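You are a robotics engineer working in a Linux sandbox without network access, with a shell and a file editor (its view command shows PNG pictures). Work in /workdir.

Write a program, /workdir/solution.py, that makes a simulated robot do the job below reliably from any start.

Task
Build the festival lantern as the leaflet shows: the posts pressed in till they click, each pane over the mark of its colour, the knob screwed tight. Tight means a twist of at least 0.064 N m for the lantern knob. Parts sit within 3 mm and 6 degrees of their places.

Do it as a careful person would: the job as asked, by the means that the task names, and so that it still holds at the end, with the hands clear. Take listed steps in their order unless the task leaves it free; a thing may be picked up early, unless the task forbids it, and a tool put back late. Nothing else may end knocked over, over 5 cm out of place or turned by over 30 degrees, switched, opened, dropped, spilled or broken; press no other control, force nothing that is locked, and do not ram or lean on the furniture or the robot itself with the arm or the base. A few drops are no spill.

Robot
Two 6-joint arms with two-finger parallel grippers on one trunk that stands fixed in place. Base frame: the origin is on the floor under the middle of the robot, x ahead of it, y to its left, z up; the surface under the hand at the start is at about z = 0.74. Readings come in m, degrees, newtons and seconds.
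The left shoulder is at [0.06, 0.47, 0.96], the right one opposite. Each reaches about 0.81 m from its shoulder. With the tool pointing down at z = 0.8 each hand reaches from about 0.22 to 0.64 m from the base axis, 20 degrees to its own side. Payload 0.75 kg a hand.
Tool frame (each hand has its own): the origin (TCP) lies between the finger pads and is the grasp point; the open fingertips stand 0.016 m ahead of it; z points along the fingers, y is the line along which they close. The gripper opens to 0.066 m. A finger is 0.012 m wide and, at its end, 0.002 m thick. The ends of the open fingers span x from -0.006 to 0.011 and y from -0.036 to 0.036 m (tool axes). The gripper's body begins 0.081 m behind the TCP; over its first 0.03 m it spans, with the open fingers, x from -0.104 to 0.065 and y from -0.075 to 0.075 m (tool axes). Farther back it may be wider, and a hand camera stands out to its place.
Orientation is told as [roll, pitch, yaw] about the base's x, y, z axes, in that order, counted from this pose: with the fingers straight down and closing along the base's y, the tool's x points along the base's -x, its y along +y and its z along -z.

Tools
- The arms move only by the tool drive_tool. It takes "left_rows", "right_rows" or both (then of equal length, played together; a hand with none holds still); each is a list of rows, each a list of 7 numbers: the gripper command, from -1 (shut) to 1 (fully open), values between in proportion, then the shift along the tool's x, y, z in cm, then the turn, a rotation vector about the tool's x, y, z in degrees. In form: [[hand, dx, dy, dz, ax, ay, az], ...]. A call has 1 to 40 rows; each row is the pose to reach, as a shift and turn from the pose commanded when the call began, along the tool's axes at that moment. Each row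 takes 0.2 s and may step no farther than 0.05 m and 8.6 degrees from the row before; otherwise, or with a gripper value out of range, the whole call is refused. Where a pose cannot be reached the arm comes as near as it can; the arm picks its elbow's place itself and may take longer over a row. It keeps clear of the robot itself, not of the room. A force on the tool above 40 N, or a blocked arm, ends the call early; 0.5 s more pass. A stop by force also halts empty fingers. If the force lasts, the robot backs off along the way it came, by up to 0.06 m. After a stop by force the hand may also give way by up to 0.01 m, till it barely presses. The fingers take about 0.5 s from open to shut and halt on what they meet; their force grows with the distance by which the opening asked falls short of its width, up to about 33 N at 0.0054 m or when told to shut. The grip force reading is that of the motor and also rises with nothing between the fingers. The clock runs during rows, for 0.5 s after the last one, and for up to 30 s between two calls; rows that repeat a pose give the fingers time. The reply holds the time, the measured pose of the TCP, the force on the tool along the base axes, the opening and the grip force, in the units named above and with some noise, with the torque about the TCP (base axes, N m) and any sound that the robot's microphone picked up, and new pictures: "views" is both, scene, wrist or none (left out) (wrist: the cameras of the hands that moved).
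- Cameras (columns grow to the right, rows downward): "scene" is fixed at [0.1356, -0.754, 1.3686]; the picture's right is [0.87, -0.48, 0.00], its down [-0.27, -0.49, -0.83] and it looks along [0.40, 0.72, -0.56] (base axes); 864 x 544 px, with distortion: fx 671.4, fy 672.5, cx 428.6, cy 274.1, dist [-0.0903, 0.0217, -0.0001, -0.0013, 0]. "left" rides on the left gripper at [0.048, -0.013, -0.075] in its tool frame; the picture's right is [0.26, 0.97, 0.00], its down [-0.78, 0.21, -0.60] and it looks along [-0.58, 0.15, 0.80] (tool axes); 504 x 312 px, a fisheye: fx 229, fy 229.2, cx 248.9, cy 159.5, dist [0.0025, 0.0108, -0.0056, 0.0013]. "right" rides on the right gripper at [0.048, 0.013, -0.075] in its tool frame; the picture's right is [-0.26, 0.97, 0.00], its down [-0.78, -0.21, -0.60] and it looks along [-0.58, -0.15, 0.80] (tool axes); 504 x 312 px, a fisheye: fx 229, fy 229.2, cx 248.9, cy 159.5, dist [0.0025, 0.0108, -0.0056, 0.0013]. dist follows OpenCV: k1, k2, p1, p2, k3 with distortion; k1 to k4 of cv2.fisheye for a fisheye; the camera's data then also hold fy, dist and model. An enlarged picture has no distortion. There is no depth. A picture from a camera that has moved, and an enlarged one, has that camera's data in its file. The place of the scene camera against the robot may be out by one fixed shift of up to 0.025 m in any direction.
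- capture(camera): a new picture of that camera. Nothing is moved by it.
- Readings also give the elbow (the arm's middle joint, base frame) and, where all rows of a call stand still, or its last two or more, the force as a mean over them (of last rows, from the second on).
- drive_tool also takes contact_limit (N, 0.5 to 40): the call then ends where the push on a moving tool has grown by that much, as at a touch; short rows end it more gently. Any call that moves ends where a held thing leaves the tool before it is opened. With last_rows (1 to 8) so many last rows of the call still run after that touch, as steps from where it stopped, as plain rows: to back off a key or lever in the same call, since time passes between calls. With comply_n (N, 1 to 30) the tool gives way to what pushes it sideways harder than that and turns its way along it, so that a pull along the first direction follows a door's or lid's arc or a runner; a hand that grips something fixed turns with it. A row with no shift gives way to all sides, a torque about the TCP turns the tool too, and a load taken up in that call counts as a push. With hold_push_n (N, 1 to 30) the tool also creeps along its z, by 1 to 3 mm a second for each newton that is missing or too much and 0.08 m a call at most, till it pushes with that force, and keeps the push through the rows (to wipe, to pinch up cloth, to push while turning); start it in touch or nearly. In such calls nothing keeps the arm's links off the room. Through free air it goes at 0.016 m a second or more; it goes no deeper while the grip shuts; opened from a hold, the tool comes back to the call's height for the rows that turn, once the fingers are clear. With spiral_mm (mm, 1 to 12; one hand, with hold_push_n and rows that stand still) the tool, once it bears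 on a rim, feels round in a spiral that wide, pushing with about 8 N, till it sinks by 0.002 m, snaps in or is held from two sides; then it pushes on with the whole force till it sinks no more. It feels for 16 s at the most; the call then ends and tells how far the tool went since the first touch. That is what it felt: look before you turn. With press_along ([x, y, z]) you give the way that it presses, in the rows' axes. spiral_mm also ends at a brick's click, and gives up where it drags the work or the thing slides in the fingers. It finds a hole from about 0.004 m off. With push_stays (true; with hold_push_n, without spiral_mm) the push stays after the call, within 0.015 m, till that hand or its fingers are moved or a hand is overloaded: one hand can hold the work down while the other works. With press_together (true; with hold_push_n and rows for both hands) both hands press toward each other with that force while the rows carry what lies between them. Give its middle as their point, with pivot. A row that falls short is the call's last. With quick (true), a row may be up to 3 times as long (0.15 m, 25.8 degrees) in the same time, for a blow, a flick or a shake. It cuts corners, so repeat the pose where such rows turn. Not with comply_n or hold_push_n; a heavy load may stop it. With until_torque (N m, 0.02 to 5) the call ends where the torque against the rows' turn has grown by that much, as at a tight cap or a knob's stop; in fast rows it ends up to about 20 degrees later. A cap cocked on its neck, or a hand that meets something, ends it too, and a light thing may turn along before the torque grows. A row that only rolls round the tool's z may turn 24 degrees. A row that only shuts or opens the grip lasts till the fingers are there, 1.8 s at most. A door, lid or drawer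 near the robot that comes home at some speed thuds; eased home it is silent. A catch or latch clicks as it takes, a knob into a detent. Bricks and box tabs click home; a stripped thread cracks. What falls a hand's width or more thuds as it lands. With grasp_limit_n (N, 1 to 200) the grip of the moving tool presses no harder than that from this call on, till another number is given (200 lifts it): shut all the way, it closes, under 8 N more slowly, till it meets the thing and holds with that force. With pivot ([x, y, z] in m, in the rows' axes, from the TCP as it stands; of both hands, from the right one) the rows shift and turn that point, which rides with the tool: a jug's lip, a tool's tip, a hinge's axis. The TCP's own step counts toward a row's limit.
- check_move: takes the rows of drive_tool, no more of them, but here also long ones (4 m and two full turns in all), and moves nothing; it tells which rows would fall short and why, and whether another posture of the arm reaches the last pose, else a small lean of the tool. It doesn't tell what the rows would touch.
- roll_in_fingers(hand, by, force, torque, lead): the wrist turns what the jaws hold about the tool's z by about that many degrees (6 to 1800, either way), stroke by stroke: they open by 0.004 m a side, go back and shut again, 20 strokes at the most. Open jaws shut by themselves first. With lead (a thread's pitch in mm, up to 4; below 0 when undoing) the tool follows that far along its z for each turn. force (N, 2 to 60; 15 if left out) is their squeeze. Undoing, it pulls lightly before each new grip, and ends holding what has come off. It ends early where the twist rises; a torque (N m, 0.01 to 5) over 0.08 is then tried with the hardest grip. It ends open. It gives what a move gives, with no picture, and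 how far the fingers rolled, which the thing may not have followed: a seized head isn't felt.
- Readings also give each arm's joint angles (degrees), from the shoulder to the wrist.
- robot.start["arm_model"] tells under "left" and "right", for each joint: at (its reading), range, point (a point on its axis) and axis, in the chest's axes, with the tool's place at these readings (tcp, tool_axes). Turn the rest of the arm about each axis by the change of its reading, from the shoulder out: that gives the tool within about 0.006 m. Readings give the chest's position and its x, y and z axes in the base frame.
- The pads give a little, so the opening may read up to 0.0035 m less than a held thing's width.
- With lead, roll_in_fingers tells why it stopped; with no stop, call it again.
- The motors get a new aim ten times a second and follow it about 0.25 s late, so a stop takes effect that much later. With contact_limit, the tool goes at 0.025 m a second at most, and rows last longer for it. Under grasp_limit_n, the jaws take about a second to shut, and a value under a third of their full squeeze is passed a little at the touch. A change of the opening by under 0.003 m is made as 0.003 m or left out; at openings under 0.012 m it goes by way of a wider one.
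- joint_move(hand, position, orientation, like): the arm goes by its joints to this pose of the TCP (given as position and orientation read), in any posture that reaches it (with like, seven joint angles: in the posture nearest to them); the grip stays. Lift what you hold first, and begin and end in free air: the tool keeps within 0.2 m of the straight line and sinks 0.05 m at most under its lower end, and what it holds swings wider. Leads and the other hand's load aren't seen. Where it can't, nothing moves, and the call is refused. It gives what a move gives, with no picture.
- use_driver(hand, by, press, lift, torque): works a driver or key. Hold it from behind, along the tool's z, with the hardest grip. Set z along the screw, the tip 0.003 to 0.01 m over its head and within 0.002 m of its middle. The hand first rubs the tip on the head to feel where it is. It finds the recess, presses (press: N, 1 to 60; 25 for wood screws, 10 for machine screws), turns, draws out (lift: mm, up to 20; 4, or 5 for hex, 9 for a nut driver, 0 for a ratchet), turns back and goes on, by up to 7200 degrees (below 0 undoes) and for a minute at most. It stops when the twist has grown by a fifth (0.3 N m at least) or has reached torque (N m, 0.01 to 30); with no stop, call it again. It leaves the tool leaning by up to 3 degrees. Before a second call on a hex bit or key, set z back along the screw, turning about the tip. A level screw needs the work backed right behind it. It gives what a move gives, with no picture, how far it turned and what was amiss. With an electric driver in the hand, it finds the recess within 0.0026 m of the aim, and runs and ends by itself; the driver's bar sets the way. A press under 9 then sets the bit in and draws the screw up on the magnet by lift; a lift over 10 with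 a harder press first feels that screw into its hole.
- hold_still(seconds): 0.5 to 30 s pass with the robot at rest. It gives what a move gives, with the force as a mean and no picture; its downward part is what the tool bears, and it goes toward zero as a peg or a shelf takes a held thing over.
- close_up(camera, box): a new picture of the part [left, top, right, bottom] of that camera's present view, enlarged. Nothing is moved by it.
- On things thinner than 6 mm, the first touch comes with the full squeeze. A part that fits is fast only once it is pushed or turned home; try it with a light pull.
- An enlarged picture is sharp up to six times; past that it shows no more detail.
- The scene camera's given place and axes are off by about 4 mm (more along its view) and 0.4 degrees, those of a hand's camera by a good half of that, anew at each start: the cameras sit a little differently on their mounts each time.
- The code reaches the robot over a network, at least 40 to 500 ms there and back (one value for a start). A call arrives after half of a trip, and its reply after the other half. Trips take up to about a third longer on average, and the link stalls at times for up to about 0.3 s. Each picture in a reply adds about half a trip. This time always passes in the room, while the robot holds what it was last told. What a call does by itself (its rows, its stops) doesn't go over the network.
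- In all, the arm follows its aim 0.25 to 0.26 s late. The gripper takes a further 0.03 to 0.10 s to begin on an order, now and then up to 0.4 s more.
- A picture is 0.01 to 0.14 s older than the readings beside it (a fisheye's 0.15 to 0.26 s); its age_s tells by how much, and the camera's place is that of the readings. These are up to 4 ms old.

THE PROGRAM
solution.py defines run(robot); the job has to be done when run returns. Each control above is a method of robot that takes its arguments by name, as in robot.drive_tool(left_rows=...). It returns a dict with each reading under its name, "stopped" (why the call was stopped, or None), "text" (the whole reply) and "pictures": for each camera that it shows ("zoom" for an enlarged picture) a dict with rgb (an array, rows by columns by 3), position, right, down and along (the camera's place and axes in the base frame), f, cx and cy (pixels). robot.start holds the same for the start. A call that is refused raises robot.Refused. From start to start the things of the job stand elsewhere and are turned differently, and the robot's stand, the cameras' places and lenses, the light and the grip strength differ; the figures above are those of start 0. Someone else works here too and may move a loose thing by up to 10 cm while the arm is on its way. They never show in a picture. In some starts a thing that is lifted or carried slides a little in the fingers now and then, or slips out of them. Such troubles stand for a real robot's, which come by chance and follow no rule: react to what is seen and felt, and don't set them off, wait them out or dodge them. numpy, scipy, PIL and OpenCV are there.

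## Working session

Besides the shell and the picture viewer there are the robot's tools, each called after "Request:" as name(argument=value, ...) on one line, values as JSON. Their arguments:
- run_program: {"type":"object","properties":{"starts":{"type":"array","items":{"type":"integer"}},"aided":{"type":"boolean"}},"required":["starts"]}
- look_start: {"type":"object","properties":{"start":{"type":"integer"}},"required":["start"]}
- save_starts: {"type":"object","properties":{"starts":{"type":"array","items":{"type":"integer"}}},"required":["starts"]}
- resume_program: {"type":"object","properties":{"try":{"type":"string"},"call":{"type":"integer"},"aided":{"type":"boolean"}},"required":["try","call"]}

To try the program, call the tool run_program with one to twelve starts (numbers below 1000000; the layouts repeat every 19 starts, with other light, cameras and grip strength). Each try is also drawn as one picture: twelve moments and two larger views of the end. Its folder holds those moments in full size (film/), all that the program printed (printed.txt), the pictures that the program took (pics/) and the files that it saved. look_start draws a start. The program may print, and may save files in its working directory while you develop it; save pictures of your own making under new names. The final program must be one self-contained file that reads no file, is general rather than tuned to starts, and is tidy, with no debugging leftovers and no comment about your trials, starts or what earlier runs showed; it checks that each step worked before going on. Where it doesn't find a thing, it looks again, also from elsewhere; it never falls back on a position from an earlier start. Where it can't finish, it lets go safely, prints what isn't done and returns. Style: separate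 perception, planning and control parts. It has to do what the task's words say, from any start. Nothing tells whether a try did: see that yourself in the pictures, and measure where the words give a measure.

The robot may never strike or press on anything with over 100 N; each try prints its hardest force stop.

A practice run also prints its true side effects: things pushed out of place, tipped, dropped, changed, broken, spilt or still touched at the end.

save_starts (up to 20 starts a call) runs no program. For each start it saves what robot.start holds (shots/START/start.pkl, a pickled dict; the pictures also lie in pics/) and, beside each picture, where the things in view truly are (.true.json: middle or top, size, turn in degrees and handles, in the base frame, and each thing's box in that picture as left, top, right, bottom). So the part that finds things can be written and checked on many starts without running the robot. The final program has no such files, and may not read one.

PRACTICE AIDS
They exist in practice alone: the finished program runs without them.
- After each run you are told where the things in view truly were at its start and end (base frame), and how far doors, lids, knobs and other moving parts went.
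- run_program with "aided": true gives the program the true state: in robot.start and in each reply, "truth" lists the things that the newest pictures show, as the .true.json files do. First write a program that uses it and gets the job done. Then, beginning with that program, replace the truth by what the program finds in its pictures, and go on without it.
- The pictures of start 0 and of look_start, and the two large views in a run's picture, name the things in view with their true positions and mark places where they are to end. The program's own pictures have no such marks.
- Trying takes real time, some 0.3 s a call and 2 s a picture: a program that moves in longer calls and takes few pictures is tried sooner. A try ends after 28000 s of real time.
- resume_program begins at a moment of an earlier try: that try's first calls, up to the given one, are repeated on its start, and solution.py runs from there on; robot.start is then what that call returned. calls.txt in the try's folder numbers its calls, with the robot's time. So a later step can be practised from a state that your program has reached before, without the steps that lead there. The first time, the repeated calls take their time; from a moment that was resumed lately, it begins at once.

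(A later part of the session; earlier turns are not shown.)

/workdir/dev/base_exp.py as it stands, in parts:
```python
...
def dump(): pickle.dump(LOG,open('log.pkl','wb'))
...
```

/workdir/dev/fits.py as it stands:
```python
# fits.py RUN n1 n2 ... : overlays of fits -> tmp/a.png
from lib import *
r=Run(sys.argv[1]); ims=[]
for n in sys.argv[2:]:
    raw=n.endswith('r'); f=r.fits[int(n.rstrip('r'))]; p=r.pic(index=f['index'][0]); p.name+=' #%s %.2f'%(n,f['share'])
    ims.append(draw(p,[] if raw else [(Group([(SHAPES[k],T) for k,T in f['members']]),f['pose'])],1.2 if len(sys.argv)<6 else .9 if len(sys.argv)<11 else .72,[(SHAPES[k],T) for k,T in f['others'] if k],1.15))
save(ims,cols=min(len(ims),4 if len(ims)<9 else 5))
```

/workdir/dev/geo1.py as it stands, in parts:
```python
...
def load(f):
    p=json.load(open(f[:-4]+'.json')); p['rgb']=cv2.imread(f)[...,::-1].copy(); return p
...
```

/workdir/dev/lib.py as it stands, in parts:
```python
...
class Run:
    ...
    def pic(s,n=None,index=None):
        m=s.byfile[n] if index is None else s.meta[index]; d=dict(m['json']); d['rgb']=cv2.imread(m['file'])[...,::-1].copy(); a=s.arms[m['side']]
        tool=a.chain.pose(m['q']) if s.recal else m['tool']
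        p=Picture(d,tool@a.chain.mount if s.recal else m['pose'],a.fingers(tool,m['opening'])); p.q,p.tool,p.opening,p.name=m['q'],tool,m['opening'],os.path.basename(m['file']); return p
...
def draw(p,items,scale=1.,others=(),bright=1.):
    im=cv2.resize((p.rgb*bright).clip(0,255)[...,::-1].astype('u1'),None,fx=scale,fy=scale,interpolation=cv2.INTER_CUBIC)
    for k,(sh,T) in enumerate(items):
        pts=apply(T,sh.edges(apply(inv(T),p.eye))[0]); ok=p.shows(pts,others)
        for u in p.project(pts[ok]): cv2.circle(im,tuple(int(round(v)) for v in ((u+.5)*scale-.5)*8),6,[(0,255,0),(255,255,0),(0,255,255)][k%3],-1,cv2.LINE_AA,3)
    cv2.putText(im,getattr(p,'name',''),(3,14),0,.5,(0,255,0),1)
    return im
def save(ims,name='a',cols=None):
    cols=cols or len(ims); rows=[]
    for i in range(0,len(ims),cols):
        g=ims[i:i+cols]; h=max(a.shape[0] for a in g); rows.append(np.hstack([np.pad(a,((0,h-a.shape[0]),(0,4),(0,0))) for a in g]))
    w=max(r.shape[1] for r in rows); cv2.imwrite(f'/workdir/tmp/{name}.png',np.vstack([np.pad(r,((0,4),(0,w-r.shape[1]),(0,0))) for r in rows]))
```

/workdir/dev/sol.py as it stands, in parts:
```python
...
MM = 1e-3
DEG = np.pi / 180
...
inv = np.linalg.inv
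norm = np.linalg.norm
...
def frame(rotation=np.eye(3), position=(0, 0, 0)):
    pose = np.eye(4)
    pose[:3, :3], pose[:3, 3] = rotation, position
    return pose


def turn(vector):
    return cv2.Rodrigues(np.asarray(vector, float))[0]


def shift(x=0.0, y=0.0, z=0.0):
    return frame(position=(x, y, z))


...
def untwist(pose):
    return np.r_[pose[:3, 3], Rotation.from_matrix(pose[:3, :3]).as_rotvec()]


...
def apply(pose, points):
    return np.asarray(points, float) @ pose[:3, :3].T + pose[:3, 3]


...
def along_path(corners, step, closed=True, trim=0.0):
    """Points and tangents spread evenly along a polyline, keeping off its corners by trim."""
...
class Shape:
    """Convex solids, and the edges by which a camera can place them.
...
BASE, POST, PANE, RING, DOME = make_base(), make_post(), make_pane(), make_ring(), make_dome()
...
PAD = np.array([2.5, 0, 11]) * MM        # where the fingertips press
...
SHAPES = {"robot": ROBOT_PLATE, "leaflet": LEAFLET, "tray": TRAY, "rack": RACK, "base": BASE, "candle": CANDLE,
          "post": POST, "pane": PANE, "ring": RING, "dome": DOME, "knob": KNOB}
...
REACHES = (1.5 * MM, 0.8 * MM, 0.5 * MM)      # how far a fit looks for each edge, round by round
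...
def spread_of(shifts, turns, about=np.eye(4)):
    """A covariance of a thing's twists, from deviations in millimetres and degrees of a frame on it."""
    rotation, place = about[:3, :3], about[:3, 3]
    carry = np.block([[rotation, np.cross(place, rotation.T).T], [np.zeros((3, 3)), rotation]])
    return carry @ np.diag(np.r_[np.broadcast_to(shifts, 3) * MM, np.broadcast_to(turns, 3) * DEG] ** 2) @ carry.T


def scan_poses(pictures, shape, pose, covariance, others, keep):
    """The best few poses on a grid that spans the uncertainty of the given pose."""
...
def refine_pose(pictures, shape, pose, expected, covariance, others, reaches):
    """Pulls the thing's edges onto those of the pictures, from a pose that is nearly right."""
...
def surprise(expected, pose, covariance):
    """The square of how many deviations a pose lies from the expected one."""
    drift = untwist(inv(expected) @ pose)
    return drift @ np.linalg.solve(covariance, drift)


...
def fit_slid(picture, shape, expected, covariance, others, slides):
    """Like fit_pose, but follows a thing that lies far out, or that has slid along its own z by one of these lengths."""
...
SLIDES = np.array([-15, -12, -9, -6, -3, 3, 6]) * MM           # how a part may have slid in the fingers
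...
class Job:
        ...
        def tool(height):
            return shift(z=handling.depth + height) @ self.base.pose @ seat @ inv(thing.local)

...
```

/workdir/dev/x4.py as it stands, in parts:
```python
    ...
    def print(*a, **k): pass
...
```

View /workdir/tmp/a.png

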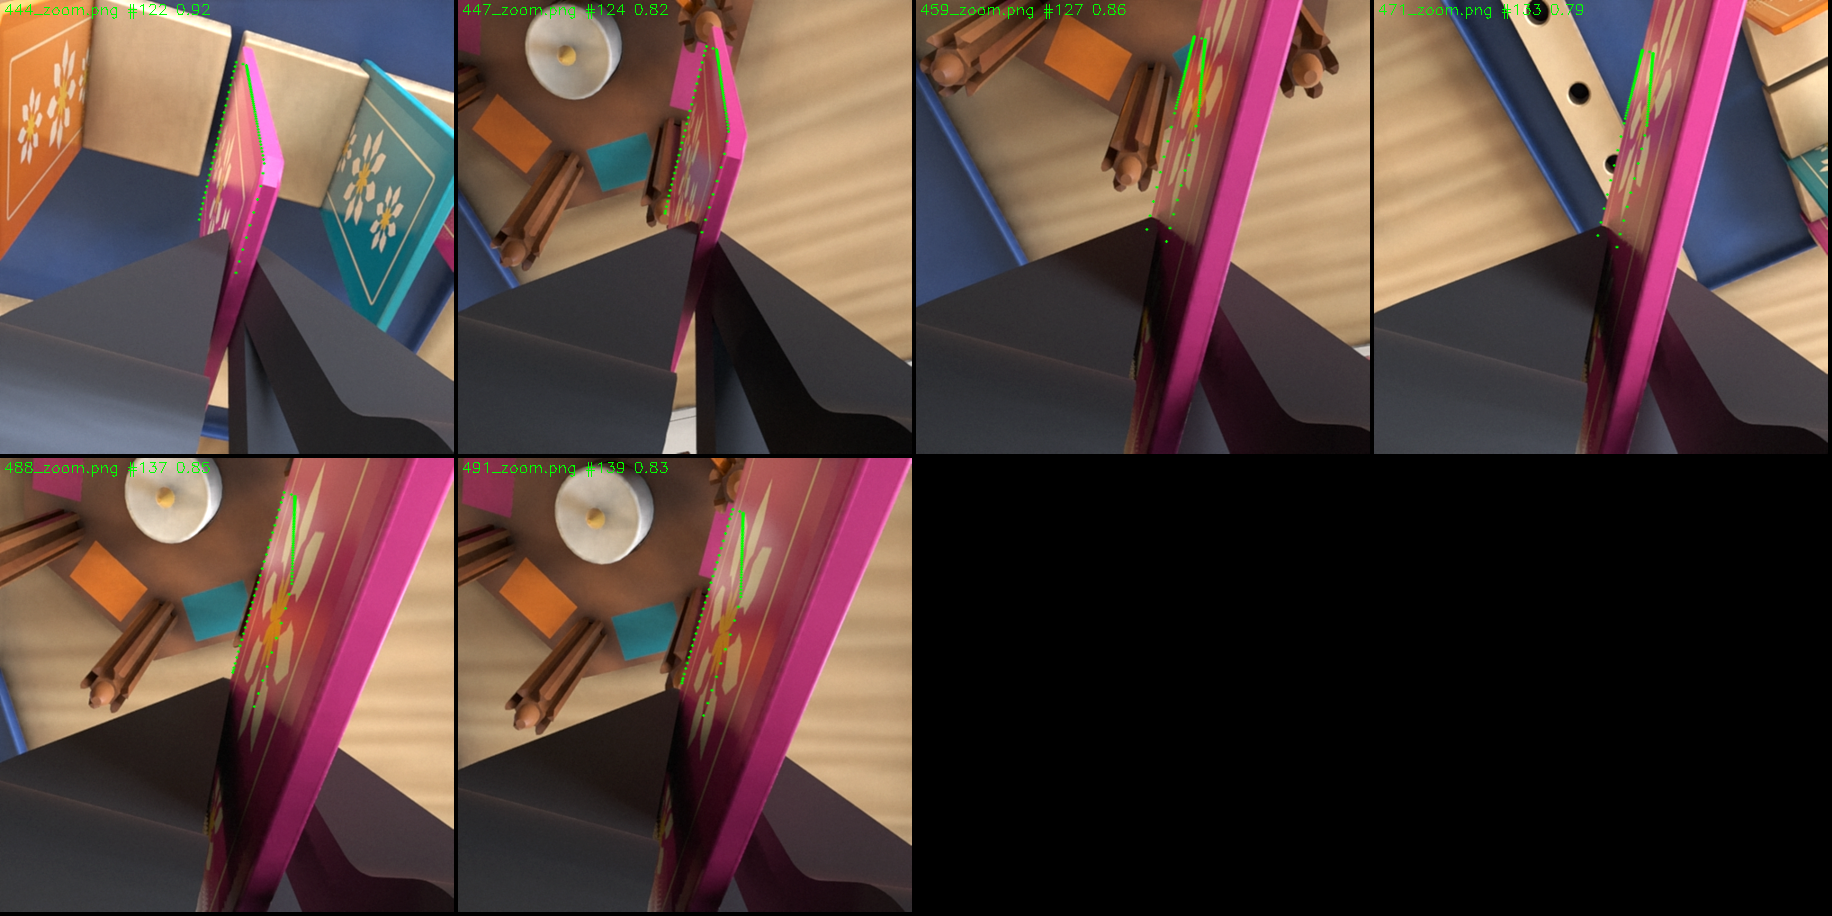

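```bash
cd /workdir/dev; cat lib.py; cat ck.py; cat m28.py
```

```text
import pickle,json,glob,os,sys,time
from sol import *
np.set_printoptions(suppress=True,precision=2,linewidth=200)
class Fake: pass
class Run:
    def __init__(s,folder,recal=False):
        s.folder=folder if os.path.isdir(folder) else '/workdir/runs/'+folder
        d=pickle.load(open(s.folder+'/log.pkl','rb')); s.log,s.meta,s.moves,s.notes,s.fits=d['log'],d['pics'],d['moves'],d['notes'],d.get('fits')
        s.files=[f for f in sorted(glob.glob(s.folder+'/pics/*.png'),key=lambda f:int(os.path.basename(f).split('_')[0])) if not os.path.basename(f).startswith('000_')]
        st=dict(s.log[0][2])
        if 'arm_model' not in st or 'left' not in st['pictures'] or 'right' not in st['pictures']: st=pickle.load(open('/workdir/shots/%d/start.pkl'%(int(s.folder.split('start')[-1].split('_')[0])%19),'rb'))
        for c in st['pictures']: st['pictures'][c]['rgb']=np.zeros((312,504,3))
        r=Fake(); r.start=st; s.arms={k:Arm(r,k) for k in ('left','right')}
        s.recal=recal
        for n in s.notes:
            if isinstance(n[0],str) and n[0]=='cal':
                for k,(o,m) in n[1].items(): s.arms[k].chain.offsets,s.arms[k].chain.mount=o,m
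        s.byfile={}
        js=[json.load(open(f[:-4]+'.json')) for f in s.files]; j=0
        for m in s.meta:
            for k in range(j,len(js)):
                if abs(js[k]['f']-m['f'])<1e-6 and abs(js[k]['cx']-m['cx'])<1e-6 and norm(np.array(js[k]['position'])-m['position'])<1e-6:
                    m['file']=s.files[k]; m['json']=js[k]; j=k+1; s.byfile[int(os.path.basename(s.files[k]).split('_')[0])]=m; break
    def pic(s,n=None,index=None):
        m=s.byfile[n] if index is None else s.meta[index]; d=dict(m['json']); d['rgb']=cv2.imread(m['file'])[...,::-1].copy(); a=s.arms[m['side']]
        tool=a.chain.pose(m['q']) if s.recal else m['tool']
        p=Picture(d,tool@a.chain.mount if s.recal else m['pose'],a.fingers(tool,m['opening'])); p.q,p.tool,p.opening,p.name=m['q'],tool,m['opening'],os.path.basename(m['file']); return p
def ray(p,uv):
    m=(np.array(uv,float)-p.lens.centre)/p.lens.focal
    if p.lens.fisheye is not None:
        m=least_squares(lambda a:p.lens.project(np.r_[unit(a)*np.sin(norm(a)),np.cos(norm(a))])-uv,m).x
        return p.pose[:3,:3]@np.r_[unit(m)*np.sin(norm(m)),np.cos(norm(m))]
    return unit(p.pose[:3,:3]@np.r_[m,1])
def on_z(p,uv,z):
    d=ray(p,uv); return p.eye+d*(z-p.eye[2])/d[2]
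def tri(obs):
    A=0;b=0
    for p,uv in obs:
        d=ray(p,uv); M=np.eye(3)-np.outer(d,d); A=A+M; b=b+M@p.eye
    x=np.linalg.solve(A,b); return x,[round(norm(np.cross(x-p.eye,ray(p,uv)))*1e3,2) for p,uv in obs]
def ortho(p,o,ex,ey,xr,yr,px,grid=5):
    xs=np.arange(xr[0],xr[1],1/px); ys=np.arange(yr[1],yr[0],-1/px); X,Y=np.meshgrid(xs,ys)
    P=np.array(o)+X[...,None]*1e-3*np.array(ex)+Y[...,None]*1e-3*np.array(ey)
    im=cv2.remap(p.rgb,p.project(P).astype('f4'),None,cv2.INTER_CUBIC).clip(0,255).astype('u1')[...,::-1].copy()
    if grid:
        ov=im.copy()
        for x in range(int(np.ceil(xr[0]/grid))*grid,int(xr[1])+1,grid): u=int(round((x-xr[0])*px)); cv2.line(ov,(u,0),(u,len(ys)),(255,255,255)); cv2.putText(im,str(x),(u+2,12),0,.4,(0,255,255)); cv2.putText(ov,str(x),(u+2,12),0,.4,(0,255,255))
        for y in range(int(np.ceil(yr[0]/grid))*grid,int(yr[1])+1,grid): v=int(round((yr[1]-y)*px)); cv2.line(ov,(0,v),(len(xs),v),(255,255,255)); cv2.putText(im,str(y),(2,v-2),0,.4,(0,255,255)); cv2.putText(ov,str(y),(2,v-2),0,.4,(0,255,255))
        im=cv2.addWeighted(im,.7,ov,.3,0)
    return im
def side(p,o,xr,yr,px,grid=5):
    d=unit((np.array(o)-p.eye)*[1,1,0]); return ortho(p,o,np.cross(d,UP),UP,xr,yr,px,grid)
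def draw(p,items,scale=1.,others=(),bright=1.):
    im=cv2.resize((p.rgb*bright).clip(0,255)[...,::-1].astype('u1'),None,fx=scale,fy=scale,interpolation=cv2.INTER_CUBIC)
    for k,(sh,T) in enumerate(items):
        pts=apply(T,sh.edges(apply(inv(T),p.eye))[0]); ok=p.shows(pts,others)
        for u in p.project(pts[ok]): cv2.circle(im,tuple(int(round(v)) for v in ((u+.5)*scale-.5)*8),6,[(0,255,0),(255,255,0),(0,255,255)][k%3],-1,cv2.LINE_AA,3)
    cv2.putText(im,getattr(p,'name',''),(3,14),0,.5,(0,255,0),1)
    return im
def save(ims,name='a',cols=None):
    cols=cols or len(ims); rows=[]
    for i in range(0,len(ims),cols):
        g=ims[i:i+cols]; h=max(a.shape[0] for a in g); rows.append(np.hstack([np.pad(a,((0,h-a.shape[0]),(0,4),(0,0))) for a in g]))
    w=max(r.shape[1] for r in rows); cv2.imwrite(f'/workdir/tmp/{name}.png',np.vstack([np.pad(r,((0,4),(0,w-r.shape[1]),(0,0))) for r in rows]))
from lib import *
import io, sol
class U(pickle.Unpickler):
    def persistent_load(self,s):
        w=s.split(); return None if s in('robot','none') else SHAPES[w[1]] if w[0]=='shape' else getattr(sol,w[1])
def ckpt(run,call):
    d=pickle.load(open('/workdir/runs/%s/log.pkl'%run,'rb'))
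    c=max(k for k in d['ckpt'] if k<=call)
    return U(io.BytesIO(d['ckpt'][c])).load(),d
# true slides: height of the held thing relative to the tool (truth), from grasp to later pictures
from lib import *
NAMES={'post':'post','pane':'pane','ring':'ring','dome':'dome','candle':'candle','knob':'knob'}
tot=0; out=[]
for run in sys.argv[1:]:
  for folder in sorted(glob.glob('/workdir/runs/%s*'%run)):
    r=Run(folder); lines=open(folder+'/trace.txt').read().split('\n'); last=None; ref=None
    grasps=[(int(l.split()[0]),l.split()[4],l.split()[5]) for l in lines if '> take ' in l]
    for gi,(c,side,kind) in enumerate(grasps):
        end=grasps[gi+1][0] if gi+1<len(grasps) else 10**9; a=r.arms[side]; pre=None; g=None; hs=[]
        for n in range(c+1,min(end,len(r.log))):
            name,k,rep=r.log[n]
            if side+'_position' in rep:
                a.absorb(rep); grip=k.get(side+'_rows',[[None]])[0][0]
                if grip==-1 and g is None: g=a.pose.copy()
                if g is not None and grip is not None and grip>-1: break
            if name=='close_up':
                tr=[t for t in rep.get('truth',[]) if kind in t['name'] and 'tray' not in t['name']]
                if not tr: continue
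                t=min(tr,key=lambda t:norm((np.array(t['centre'])-apply(a.pose,PAD))*[1,1,.4]))
                if g is None: pre=t
                elif pre is not None and norm((np.array(t['centre'])-apply(a.pose,PAD))[:2])<.075:
                    hs.append((n,((t['centre'][2]-apply(a.pose,PAD)[2])-(pre['centre'][2]-apply(g,PAD)[2]))*1e3,t.get('tilt')))
        tot+=1
        if hs and (max(abs(h[1]) for h in hs)>3.5 or max(h[2] or 0 for h in hs)>4): print(os.path.basename(folder),kind,[(n,round(h,1),t) for n,h,t in hs][:5])
print(tot,'carries')
```

```bash
cd /workdir/dev && cat > m41.py <<'E'
# list held-pane fits (pane within the fingers) of runs with pics; print pose in tool frame relative to nominal
from lib import *
def held_fits(r):
    out=[]
    for i,f in enumerate(r.fits):
        m=r.meta[f['index'][0]]
        if f['members'][0][0]=='pane' and len(f['members'])==1 and m['opening']<0.004 and 'file' in m: out.append(i)
    return out
if __name__=='__main__':
  for folder in sorted(glob.glob('/workdir/runs/03[1-9]*')):
    if not os.path.exists(folder+'/log.pkl'): continue
    r=Run(folder); h=held_fits(r)
    if h: print(os.path.basename(folder),len(h),[round(r.fits[i]['share'],2) for i in h][:14])
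E
python3 m41.py; python3 fits.py 034_start172 121r 122r 124r 115r 117r
```

```text
033_start151 12 [np.float64(0.99), np.float64(0.99), np.float64(0.99), np.float64(0.98), np.float64(1.0), np.float64(0.92), np.float64(0.98), np.float64(0.99), np.float64(0.99), np.float64(0.97), np.float64(0.99), np.float64(0.94)]
033_start157 12 [np.float64(0.99), np.float64(0.97), np.float64(0.96), np.float64(0.96), np.float64(0.99), np.float64(0.94), np.float64(0.99), np.float64(0.99), np.float64(0.91), np.float64(0.97), np.float64(0.98), np.float64(0.93)]
033_start160 12 [np.float64(0.99), np.float64(0.87), np.float64(0.97), np.float64(0.94), np.float64(0.98), np.float64(0.89), np.float64(0.99), np.float64(0.9), np.float64(0.98), np.float64(0.94), np.float64(0.98), np.float64(0.94)]
033_start161 12 [np.float64(0.99), np.float64(0.88), np.float64(0.86), np.float64(0.99), np.float64(0.92), np.float64(0.96), np.float64(0.9), np.float64(0.93), np.float64(0.99), np.float64(0.97), np.float64(0.99), np.float64(0.95)]
033_start164 12 [np.float64(0.99), np.float64(0.99), np.float64(0.99), np.float64(0.97), np.float64(0.92), np.float64(0.92), np.float64(0.99), np.float64(0.99), np.float64(0.99), np.float64(0.96), np.float64(0.99), np.float64(0.96)]
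034_start169 12 [np.float64(0.91), np.float64(0.99), np.float64(0.99), np.float64(0.97), np.float64(0.99), np.float64(0.94), np.float64(0.99), np.float64(0.92), np.float64(0.99), np.float64(0.99), np.float64(0.99), np.float64(0.9)]
034_start170 12 [np.float64(0.91), np.float64(0.98), np.float64(0.88), np.float64(0.98), np.float64(0.89), np.float64(0.89), np.float64(0.94), np.float64(0.98), np.float64(0.98), np.float64(0.96), np.float64(0.9), np.float64(0.91)]
034_start172 28 [np.float64(1.0), np.float64(0.88), np.float64(0.9), np.float64(0.97), np.float64(0.92), np.float64(0.82), np.float64(0.73), np.float64(0.81), np.float64(0.86), np.float64(0.79), np.float64(0.85), np.float64(0.78), np.float64(0.85), np.float64(0.83)]
034_start173 12 [np.float64(0.99), np.float64(0.87), np.float64(0.96), np.float64(0.98), np.float64(0.93), np.float64(0.9), np.float64(0.98), np.float64(0.88), np.float64(0.96), np.float64(0.95), np.float64(0.98), np.float64(0.9)]
034_start174 12 [np.float64(0.99), np.float64(0.9), np.float64(0.81), np.float64(0.97), np.float64(0.99), np.float64(0.97), np.float64(0.98), np.float64(0.92), np.float64(0.99), np.float64(0.99), np.float64(0.99), np.float64(0.92)]
034_start176 14 [np.float64(0.94), np.float64(0.97), np.float64(0.85), np.float64(0.96), np.float64(0.84), np.float64(0.92), np.float64(0.91), np.float64(0.98), np.float64(0.93), np.float64(0.95), np.float64(0.86), np.float64(0.92), np.float64(0.94), np.float64(0.89)]
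```

View /workdir/tmp/a.png

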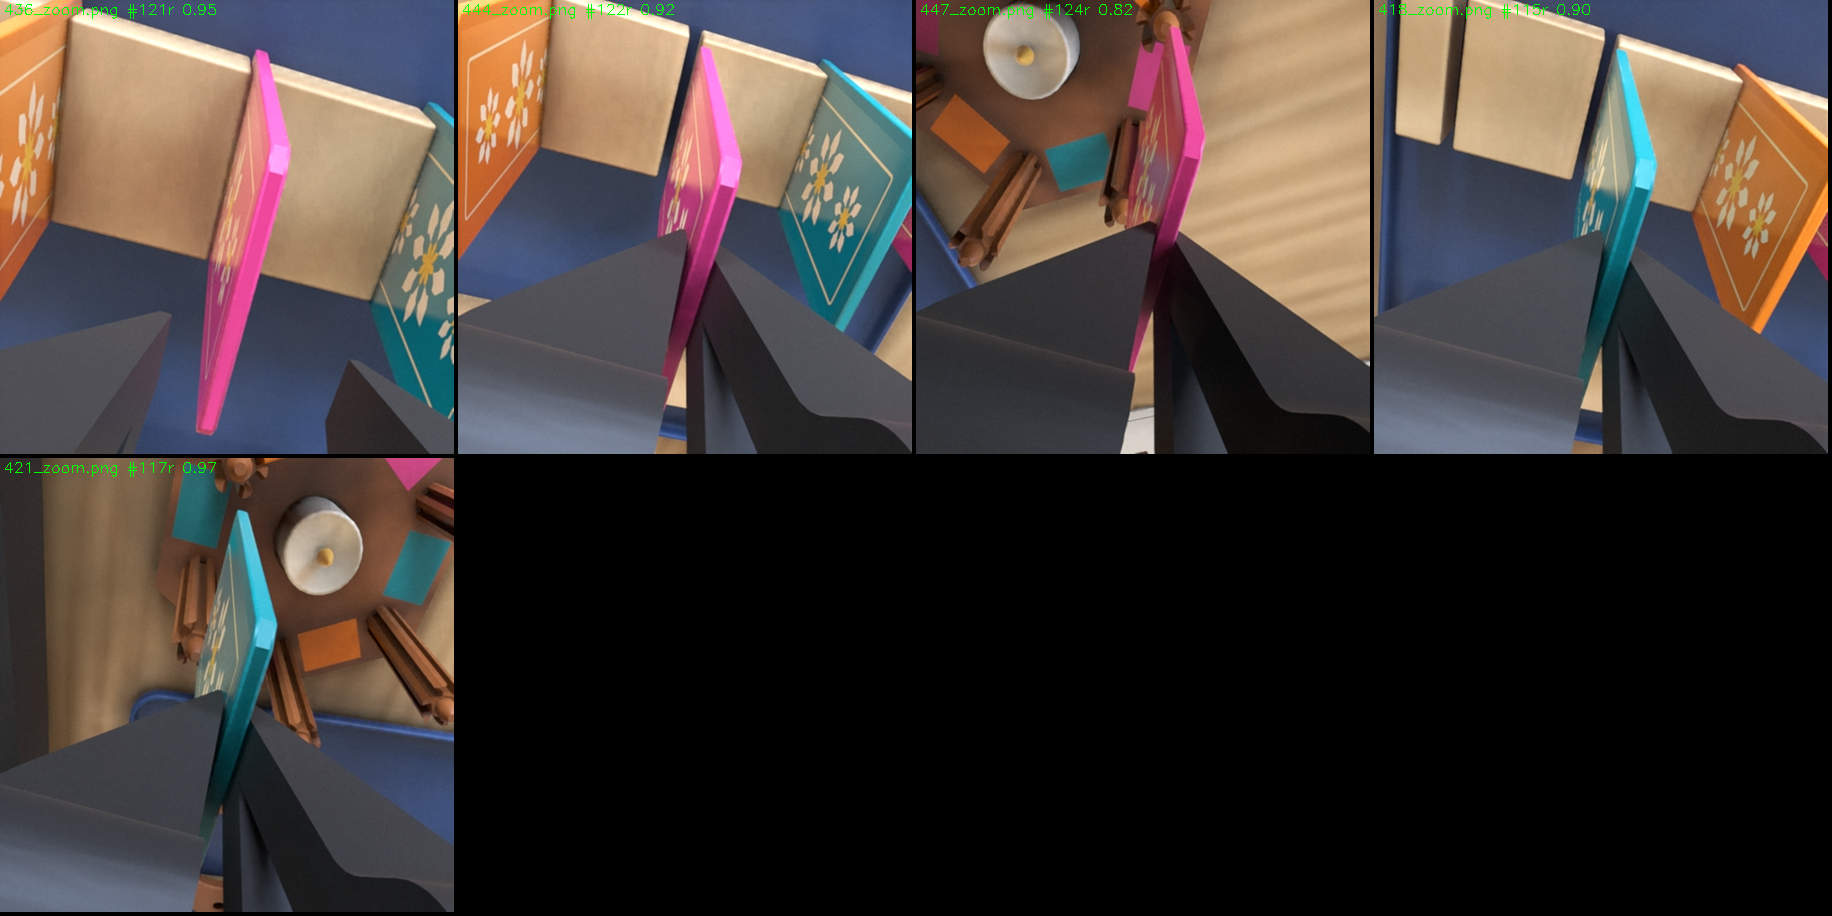

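```bash
cd /workdir/dev && cat > m42.py <<'E'
from lib import *
r=Run('034_start172'); ims=[]
for n in (122,):
    f=r.fits[n]; p=r.pic(index=f['index'][0]); others=[(SHAPES[k],T) for k,T in f['others'] if k]
    E,C=f['expected'],f['cov']
    for pose in [E]+scan_poses([p],PANE,E,C,others,3):
        g=refine_pose([p],PANE,pose,E,C,others,REACHES); d=untwist(inv(E)@g.pose)
        print(round(g.share,2),round(surprise(E,g.pose,C),1),d[:3]*1e3,d[3:]/DEG)
        ims.append(draw(p,[(PANE,g.pose)],1.6,others)[30:560,280:560])
    g=fit_slid(p,PANE,E,C,others,SLIDES); d=untwist(inv(E)@g.pose); print('slid',round(g.share,2),d[:3]*1e3,d[3:]/DEG)
    ims.append(draw(p,[(PANE,g.pose)],1.6,others)[30:560,280:560])
save(ims)
E
python3 m42.py
```

```text
0.83 1.5 [-0.61  0.38  0.66] [0.63 0.69 0.36]
0.73 1.1 [-1.57  0.6   0.27] [ 0.43  0.96 -1.64]
0.91 5.8 [-4.29  1.53 -1.  ] [0.11 1.75 0.52]
0.92 5.9 [-4.34  1.52 -1.  ] [0.1  1.78 0.5 ]
slid 0.92 [-4.34  1.52 -1.  ] [0.1  1.78 0.5 ]
```

View /workdir/tmp/a.png

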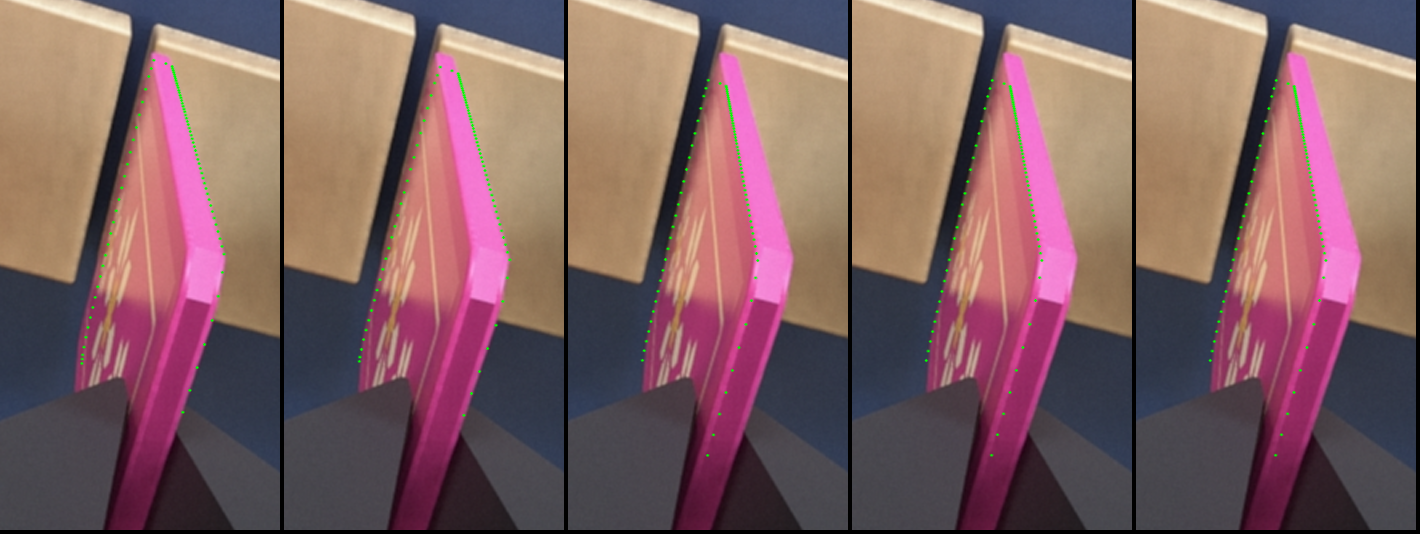

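```bash
cd /workdir/dev && cat > m43.py <<'E'
from lib import *
def make(step=2*MM):
    half=[(22.5,0),(25.5,3),(25.5,101),(22.5,104)]
    outline=half+[(-x,z) for x,z in reversed(half)]
    faces=[np.array([(x,y,z) for x,z in outline])*MM for y in (-1.5,1.5)]
    ends=[along_path(np.array(e),.75*MM,closed=False) for e in zip(*faces)]
    return Shape([np.vstack(faces)],lines=[along_path(face,step) for face in faces]+ends)
P2=make()
if __name__=='__main__':
  rows=[]
  for run in sys.argv[1:]:
    r=Run(run)
    for i,f in enumerate(r.fits):
        m=r.meta[f['index'][0]]
        if f['members'][0][0]!='pane' or len(f['members'])>1 or 'file' not in m: continue
        if run.endswith('172') and i>122: continue
        p=r.pic(index=f['index'][0]); others=[(SHAPES[k],T) for k,T in f['others'] if k]; held=m['opening']<.004
        E,C=f['expected'],f['cov']
        g=fit_slid(p,P2,E,C,others,SLIDES if held else ()); d=untwist(inv(f['pose'])@g.pose)
        # best rival: other local optimum
        def rival(sh,best):
            out=0
            for pose in scan_poses([p],sh,best,C*4,others,6):
                h=refine_pose([p],sh,pose,best,C*4,others,REACHES)
                if norm((apply(h.pose,PANE.corners)-apply(best,PANE.corners))[:,:2],axis=1).max()>2*MM: out=max(out,h.share)
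            return out
        kind='held' if held else 'rack' if E[2,3]<.752 else 'seat'
        rows.append((kind,f['share'],g.share,rival(PANE,f['pose']),rival(P2,g.pose),*d[:3]*1e3,*d[3:]/DEG))
        if norm(d[:2])>1*MM or abs(d[2])>2*MM or g.share<.72: print(run,i,kind,np.array(rows[-1][1:]))
  for k in ('held','rack','seat'):
    a=np.array([x[1:] for x in rows if x[0]==k]); print(k,len(a))
    for n,x in (('old',a[:,0]),('new',a[:,1]),('old margin',a[:,0]-a[:,2]),('new margin',a[:,1]-a[:,3]),('new rival',a[:,3])): print('  ',n,np.percentile(x,[0,10,50,90,100]))
    print('   diff mean',a[:,4:].mean(0),'sd',a[:,4:].std(0))
E
(python3 m43.py 034_start172 034_start169 034_start170 033_start160 > ../tmp/o1.txt &  python3 m43.py 034_start173 034_start174 034_start176 033_start161 > ../tmp/o2.txt; wait); cat ../tmp/o1.txt ../tmp/o2.txt
```

```text
034_start172 110 held [ 0.88  0.92  0.86  0.72 -0.01 -0.18 -3.29  0.23 -0.41  0.19]
034_start172 115 held [ 0.9   0.8   0.81  0.65 -2.15 -1.34  0.64 -0.76  1.32  0.13]
034_start172 122 held [ 0.92  0.91  0.94  0.7   5.46  0.09  1.64  1.18 -1.99 -0.23]
034_start170 206 rack [ 0.83  0.94  0.73  0.72 -0.08  1.7   0.13  0.89  0.12 -0.19]
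034_start170 239 held [ 0.9   0.87  0.74  0.65 -1.37 -0.41 -0.62 -0.22  0.51 -0.44]
033_start160 139 seat [ 0.98  0.83  0.95  0.82 -0.71 -0.92  1.28  1.11 -1.36  0.04]
held 41
   old [0.87 0.89 0.96 0.99 1.  ]
   new [0.8  0.84 0.92 0.96 0.98]
   old margin [-0.03  0.04  0.1   0.16  0.26]
   new margin [0.05 0.12 0.2  0.25 0.3 ]
   new rival [0.63 0.65 0.73 0.78 0.84]
   diff mean [ 0.05 -0.03  0.09  0.01  0.07  0.04] sd [0.97 0.22 0.74 0.23 0.41 0.11]
rack 21
   old [0.83 0.94 0.95 0.97 0.98]
   new [0.81 0.86 0.9  0.92 0.94]
   old margin [0.1  0.14 0.19 0.24 0.29]
   new margin [0.15 0.17 0.25 0.31 0.33]
   new rival [0.57 0.61 0.64 0.74 0.75]
   diff mean [-0.02  0.07 -0.66  0.06  0.1   0.04] sd [0.23 0.44 0.9  0.24 0.14 0.19]
seat 20
   old [0.95 0.97 0.98 0.99 1.  ]
   new [0.74 0.8  0.88 0.92 0.94]
   old margin [-0.01  0.    0.04  0.11  0.27]
   new margin [-0.03 -0.01  0.02  0.04  0.05]
   new rival [0.75 0.8  0.85 0.9  0.91]
   diff mean [-0.2  -0.24  0.81  0.49 -0.34 -0.08] sd [0.3  0.34 0.44 0.67 0.58 0.24]
034_start173 122 held [ 0.96  0.82  0.86  0.72  1.96  1.95 -0.26  1.05 -0.99  0.01]
034_start173 129 held [ 0.93  0.89  0.87  0.65 -0.13  0.19  2.26 -0.21  0.45 -0.14]
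034_start173 147 held [ 0.96  0.83  0.87  0.65  1.97  1.98 -0.42  1.01 -1.04 -0.31]
034_start173 159 seat [ 0.99  0.8   0.92  0.78 -0.11 -0.46  2.54  1.26  0.19 -0.04]
034_start174 116 held [ 0.81  0.83  0.82  0.67 -0.97 -0.46 -0.08 -0.37  0.5  -0.67]
034_start176 210 rack [ 0.96  0.89  0.78  0.68  1.21  0.38 -1.09  0.26 -0.56  0.2 ]
034_start176 218 held [ 0.85  0.95  0.75  0.67 -2.99 -0.43 -0.21 -0.38  1.02 -1.25]
033_start161 312 held [ 0.99  0.85  0.91  0.7   1.18  1.24 -0.27  0.62 -0.55 -0.29]
held 50
   old [0.81 0.87 0.95 0.99 0.99]
   new [0.76 0.83 0.91 0.95 0.98]
   old margin [-0.02  0.06  0.1   0.21  0.27]
   new margin [0.08 0.1  0.19 0.24 0.28]
   new rival [0.64 0.66 0.72 0.76 0.81]
   diff mean [-0.02  0.09  0.02  0.04  0.05 -0.01] sd [0.64 0.43 0.47 0.24 0.3  0.23]
rack 24
   old [0.92 0.94 0.96 0.97 0.98]
   new [0.84 0.88 0.9  0.92 0.94]
   old margin [0.08 0.18 0.22 0.27 0.34]
   new margin [0.19 0.21 0.26 0.31 0.36]
   new rival [0.53 0.58 0.63 0.69 0.72]
   diff mean [ 0.04  0.1  -0.48  0.08  0.07  0.05] sd [0.32 0.07 0.77 0.07 0.16 0.07]
seat 24
   old [0.94 0.96 0.98 0.99 1.  ]
   new [0.75 0.78 0.9  0.93 0.97]
   old margin [-0.02 -0.01  0.05  0.13  0.22]
   new margin [-0.05 -0.01  0.03  0.06  0.09]
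   new rival [0.76 0.78 0.86 0.91 0.93]
   diff mean [-0.1  -0.37  0.89  0.72 -0.14 -0.  ] sd [0.26 0.37 0.55 0.67 0.51 0.17]
```

```bash
cd /workdir/dev && cat > m44.py <<'E'
from m43 import *
ims=[];im2=[]
for a in sys.argv[1:]:
    run,n=a.split(':'); r=Run(run); f=r.fits[int(n)]; p=r.pic(index=f['index'][0]); others=[(SHAPES[k],T) for k,T in f['others'] if k]
    E,C=f['expected'],f['cov']; g=fit_slid(p,P2,E,C,others,SLIDES)
    for nm,T in (('exp',E),('old',f['pose']),('new',g.pose)):
        L=inv(p.tool)@T; print(a,nm,'foot',L[:3,3]*1e3,'top',apply(L,(0,0,.092))*1e3)
    ims.append(draw(p,[(PANE,f['pose'])],1.6,others)[30:500,260:560]); im2.append(draw(p,[(P2,g.pose)],1.6,others)[30:500,260:560])
save(ims+im2,cols=len(ims))
E
python3 m44.py 034_start173:122 034_start173:147 033_start161:312 034_start176:218 034_start172:115 034_start172:122
```

```text
034_start173:122 exp foot [  1.29   0.66 103.17] top [ 2.39 -0.   11.18]
034_start173:122 old foot [  1.21  -0.31 103.24] top [ 2.41 -0.04 11.25]
034_start173:122 new foot [  3.17  -2.27 103.52] top [ 2.77 -0.31 11.54]
034_start173:147 exp foot [  1.16   0.08 101.07] top [ 1.77 -0.    9.07]
034_start173:147 old foot [  1.23  -0.42 101.11] top [1.9  0.02 9.11]
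034_start173:147 new foot [  3.19  -2.4  101.54] top [ 2.18 -0.34  9.57]
033_start161:312 exp foot [  1.35   0.27 102.41] top [ 1.9  -0.   10.41]
033_start161:312 old foot [  1.6    0.1  102.33] top [ 2.16  0.19 10.33]
033_start161:312 new foot [  2.78  -1.15 102.61] top [ 2.46 -0.07 10.62]
034_start176:218 exp foot [49.11  0.68 92.99] top [12.    0.    8.81]
034_start176:218 old foot [49.98 -0.44 92.88] top [12.94  0.12  8.67]
034_start176:218 new foot [47.33  0.05 94.27] top [11.8  -0.02  9.41]
034_start172:115 exp foot [  0.4    1.42 103.26] top [ 1.08  0.   11.28]
034_start172:115 old foot [  1.46  -0.56 102.89] top [ 1.65  0.41 10.89]
034_start172:115 new foot [ -0.69   0.8  102.26] top [ 1.62  0.53 10.28]
034_start172:122 exp foot [  0.75   1.21 102.74] top [ 1.37 -0.   10.75]
034_start172:122 old foot [ -3.59  -0.3  103.73] top [-0.11 -1.36 11.8 ]
034_start172:122 new foot [  1.92  -0.45 102.29] top [ 2.22  0.4  10.3 ]
```

View /workdir/tmp/a.png

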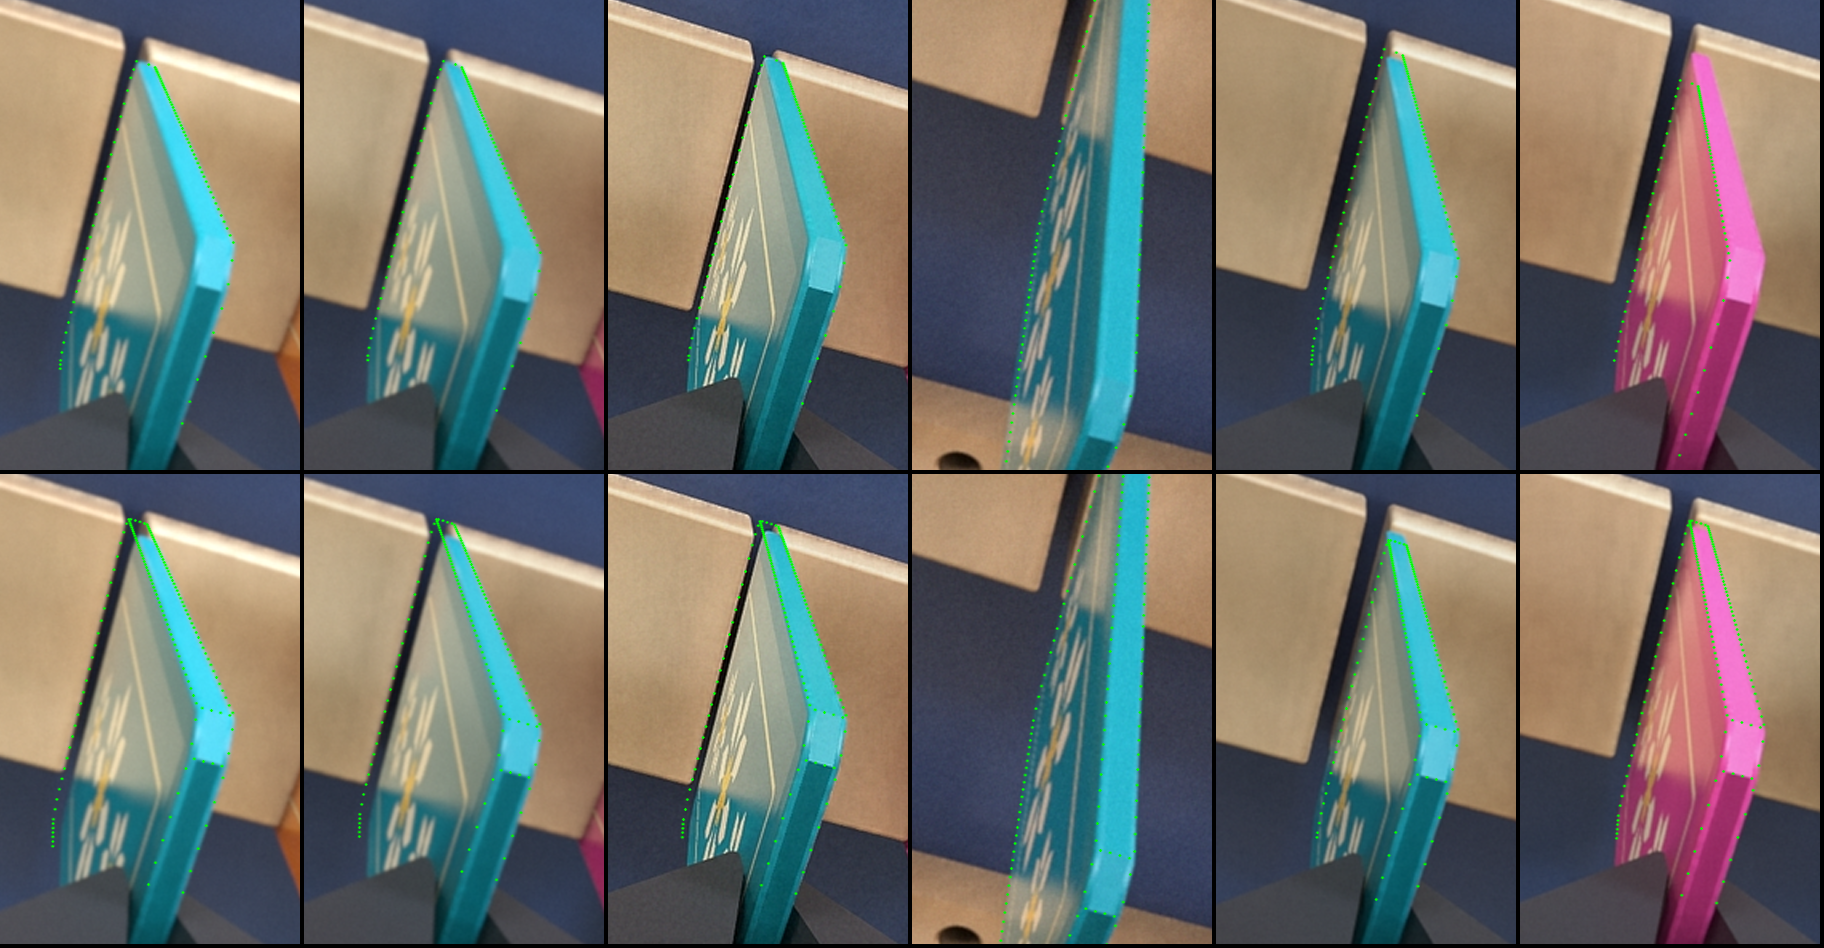

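```bash
cd /workdir/dev && cat > m45.py <<'E'
from lib import *
RUNS='034_start172 034_start169 034_start170 033_start160 034_start173 034_start174 034_start176 033_start161 033_start151 033_start157 033_start164'.split()
def make(t=1.3,step=2*MM):
    half=[(22.5,0),(25.5,3),(25.5,101),(22.5,104)]
    outline=half+[(-x,z) for x,z in reversed(half)]
    faces=[np.array([(x,y,z) for x,z in outline])*MM for y in (-t,t)]
    ends=[along_path(np.array(e),.75*MM,closed=False) for e in zip(*faces)]
    return Shape([np.vstack(faces)],lines=[along_path(face,step) for face in faces]+ends)
def desc(p,T):
    L=inv(p.tool)@T; s=np.sign(L[1,1])
    return np.r_[L[:3,3]*1e3,apply(L,(0,0,.092))*1e3,L[1,0]*np.sign(L[0,0])/DEG]
def flat(p,E):
    L=inv(p.tool)@E; R=turn(np.cross(L[:3,1],[0,np.sign(L[1,1]),0]))
    return p.tool@shift(*PAD)@frame(R)@shift(*-PAD)@L
if __name__=='__main__':
  P3=make(); out=[]
  for run in RUNS[int(sys.argv[1])::2]:
    r=Run(run); k=0
    for i,f in enumerate(r.fits):
        m=r.meta[f['index'][0]]
        if f['members'][0][0]!='pane' or len(f['members'])>1 or 'file' not in m or m['opening']>.004: continue
        if run.endswith('172') and i>124: continue
        p=r.pic(index=f['index'][0]); others=[(SHAPES[k],T) for k,T in f['others'] if k]
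        first=f['expected'][2,3]<.8
        if first: L0=inv(p.tool)@f['expected']
        E=flat(p,p.tool@L0); pad=inv(E)@p.tool@shift(*PAD)
        a=fit_slid(p,P3,E,spread_of((1.5,.7,2),(1,2,2),pad),others,SLIDES)
        b=fit_slid(p,P3,E,spread_of((1.5,.4,2),(.3,2,.5),pad),others,SLIDES)
        out.append((run,i,first,desc(p,E),desc(p,f['pose']),desc(p,a.pose),desc(p,b.pose),f['share'],a.share,b.share))
  pickle.dump(out,open('../tmp/h%s.pkl'%sys.argv[1],'wb'))
E
(python3 m45.py 0 & python3 m45.py 1; wait); cat > m46.py <<'E'
from lib import *
o=sum((pickle.load(open('../tmp/h%d.pkl'%i,'rb')) for i in (0,1)),[])
for j,n in ((4,'old'),(5,'new'),(6,'newtight')):
    d=np.array([x[j]-x[3] for x in o]); print(n,'mean',d.mean(0),'sd',d.std(0),'max',np.abs(d).max(0))
    pr=np.array([b[j]-a[j] for a,b in zip(o,o[1:]) if a[2] and not b[2]]); print('   pair sd',pr.std(0),'max',np.abs(pr).max(0),'share',np.percentile([x[j+3] for x in o],[0,5,50]))
for run in sorted({x[0] for x in o}): print(run,np.median([x[6][[1,4,6]] for x in o if x[0]==run],axis=0),np.std([x[6][[1,4,6]] for x in o if x[0]==run],axis=0))
E
python3 m46.py
```

```text
old mean [-0.05 -0.15  0.29  0.05 -0.06  0.28 -0.07] sd [0.82 0.29 0.78 0.4  0.41 0.74 0.21] max [4.34 1.13 3.44 1.48 2.69 3.38 1.32]
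   pair sd [0.57 0.25 0.62 0.4  0.22 0.59 0.26] max [2.01 1.03 2.79 2.02 1.33 2.79 1.18] share [0.81 0.87 0.97]
new mean [ 0.09 -0.37 -0.14  0.25 -0.05 -0.18 -0.04] sd [0.9  0.27 1.12 0.61 0.34 1.07 0.33] max [3.81 1.36 4.44 3.2  1.63 4.29 2.14]
   pair sd [1.04 0.25 1.07 0.73 0.33 1.03 0.45] max [4.92 0.89 4.51 3.45 1.3  4.32 2.39] share [0.71 0.76 0.85]
newtight mean [ 0.18 -0.37 -0.37  0.36 -0.07 -0.39  0.01] sd [0.76 0.26 1.13 0.5  0.21 1.08 0.15] max [2.73 1.31 3.92 2.17 0.61 3.53 0.5 ]
   pair sd [0.64 0.22 0.81 0.36 0.15 0.73 0.16] max [2.73 0.82 3.44 1.41 0.5  3.43 0.69] share [0.73 0.78 0.84]
033_start151 [-0.34 -0.04  0.15] [0.09 0.09 0.07]
033_start157 [-0.1  -0.06  0.03] [0.17 0.09 0.07]
033_start160 [-0.49 -0.1   0.01] [0.14 0.1  0.03]
033_start161 [-0.13  0.04  0.03] [0.2  0.13 0.13]
033_start164 [-0.01  0.32 -0.17] [0.21 0.1  0.13]
034_start169 [-0.49 -0.37 -0.12] [0.17 0.09 0.09]
034_start170 [-0.48 -0.22  0.2 ] [0.31 0.1  0.24]
034_start172 [-0.41  0.03  0.1 ] [0.22 0.29 0.1 ]
034_start173 [-0.46 -0.04 -0.04] [0.13 0.08 0.07]
034_start174 [-0.48 -0.04 -0.04] [0.16 0.1  0.05]
034_start176 [-0.12 -0.09  0.11] [0.14 0.1  0.12]
```

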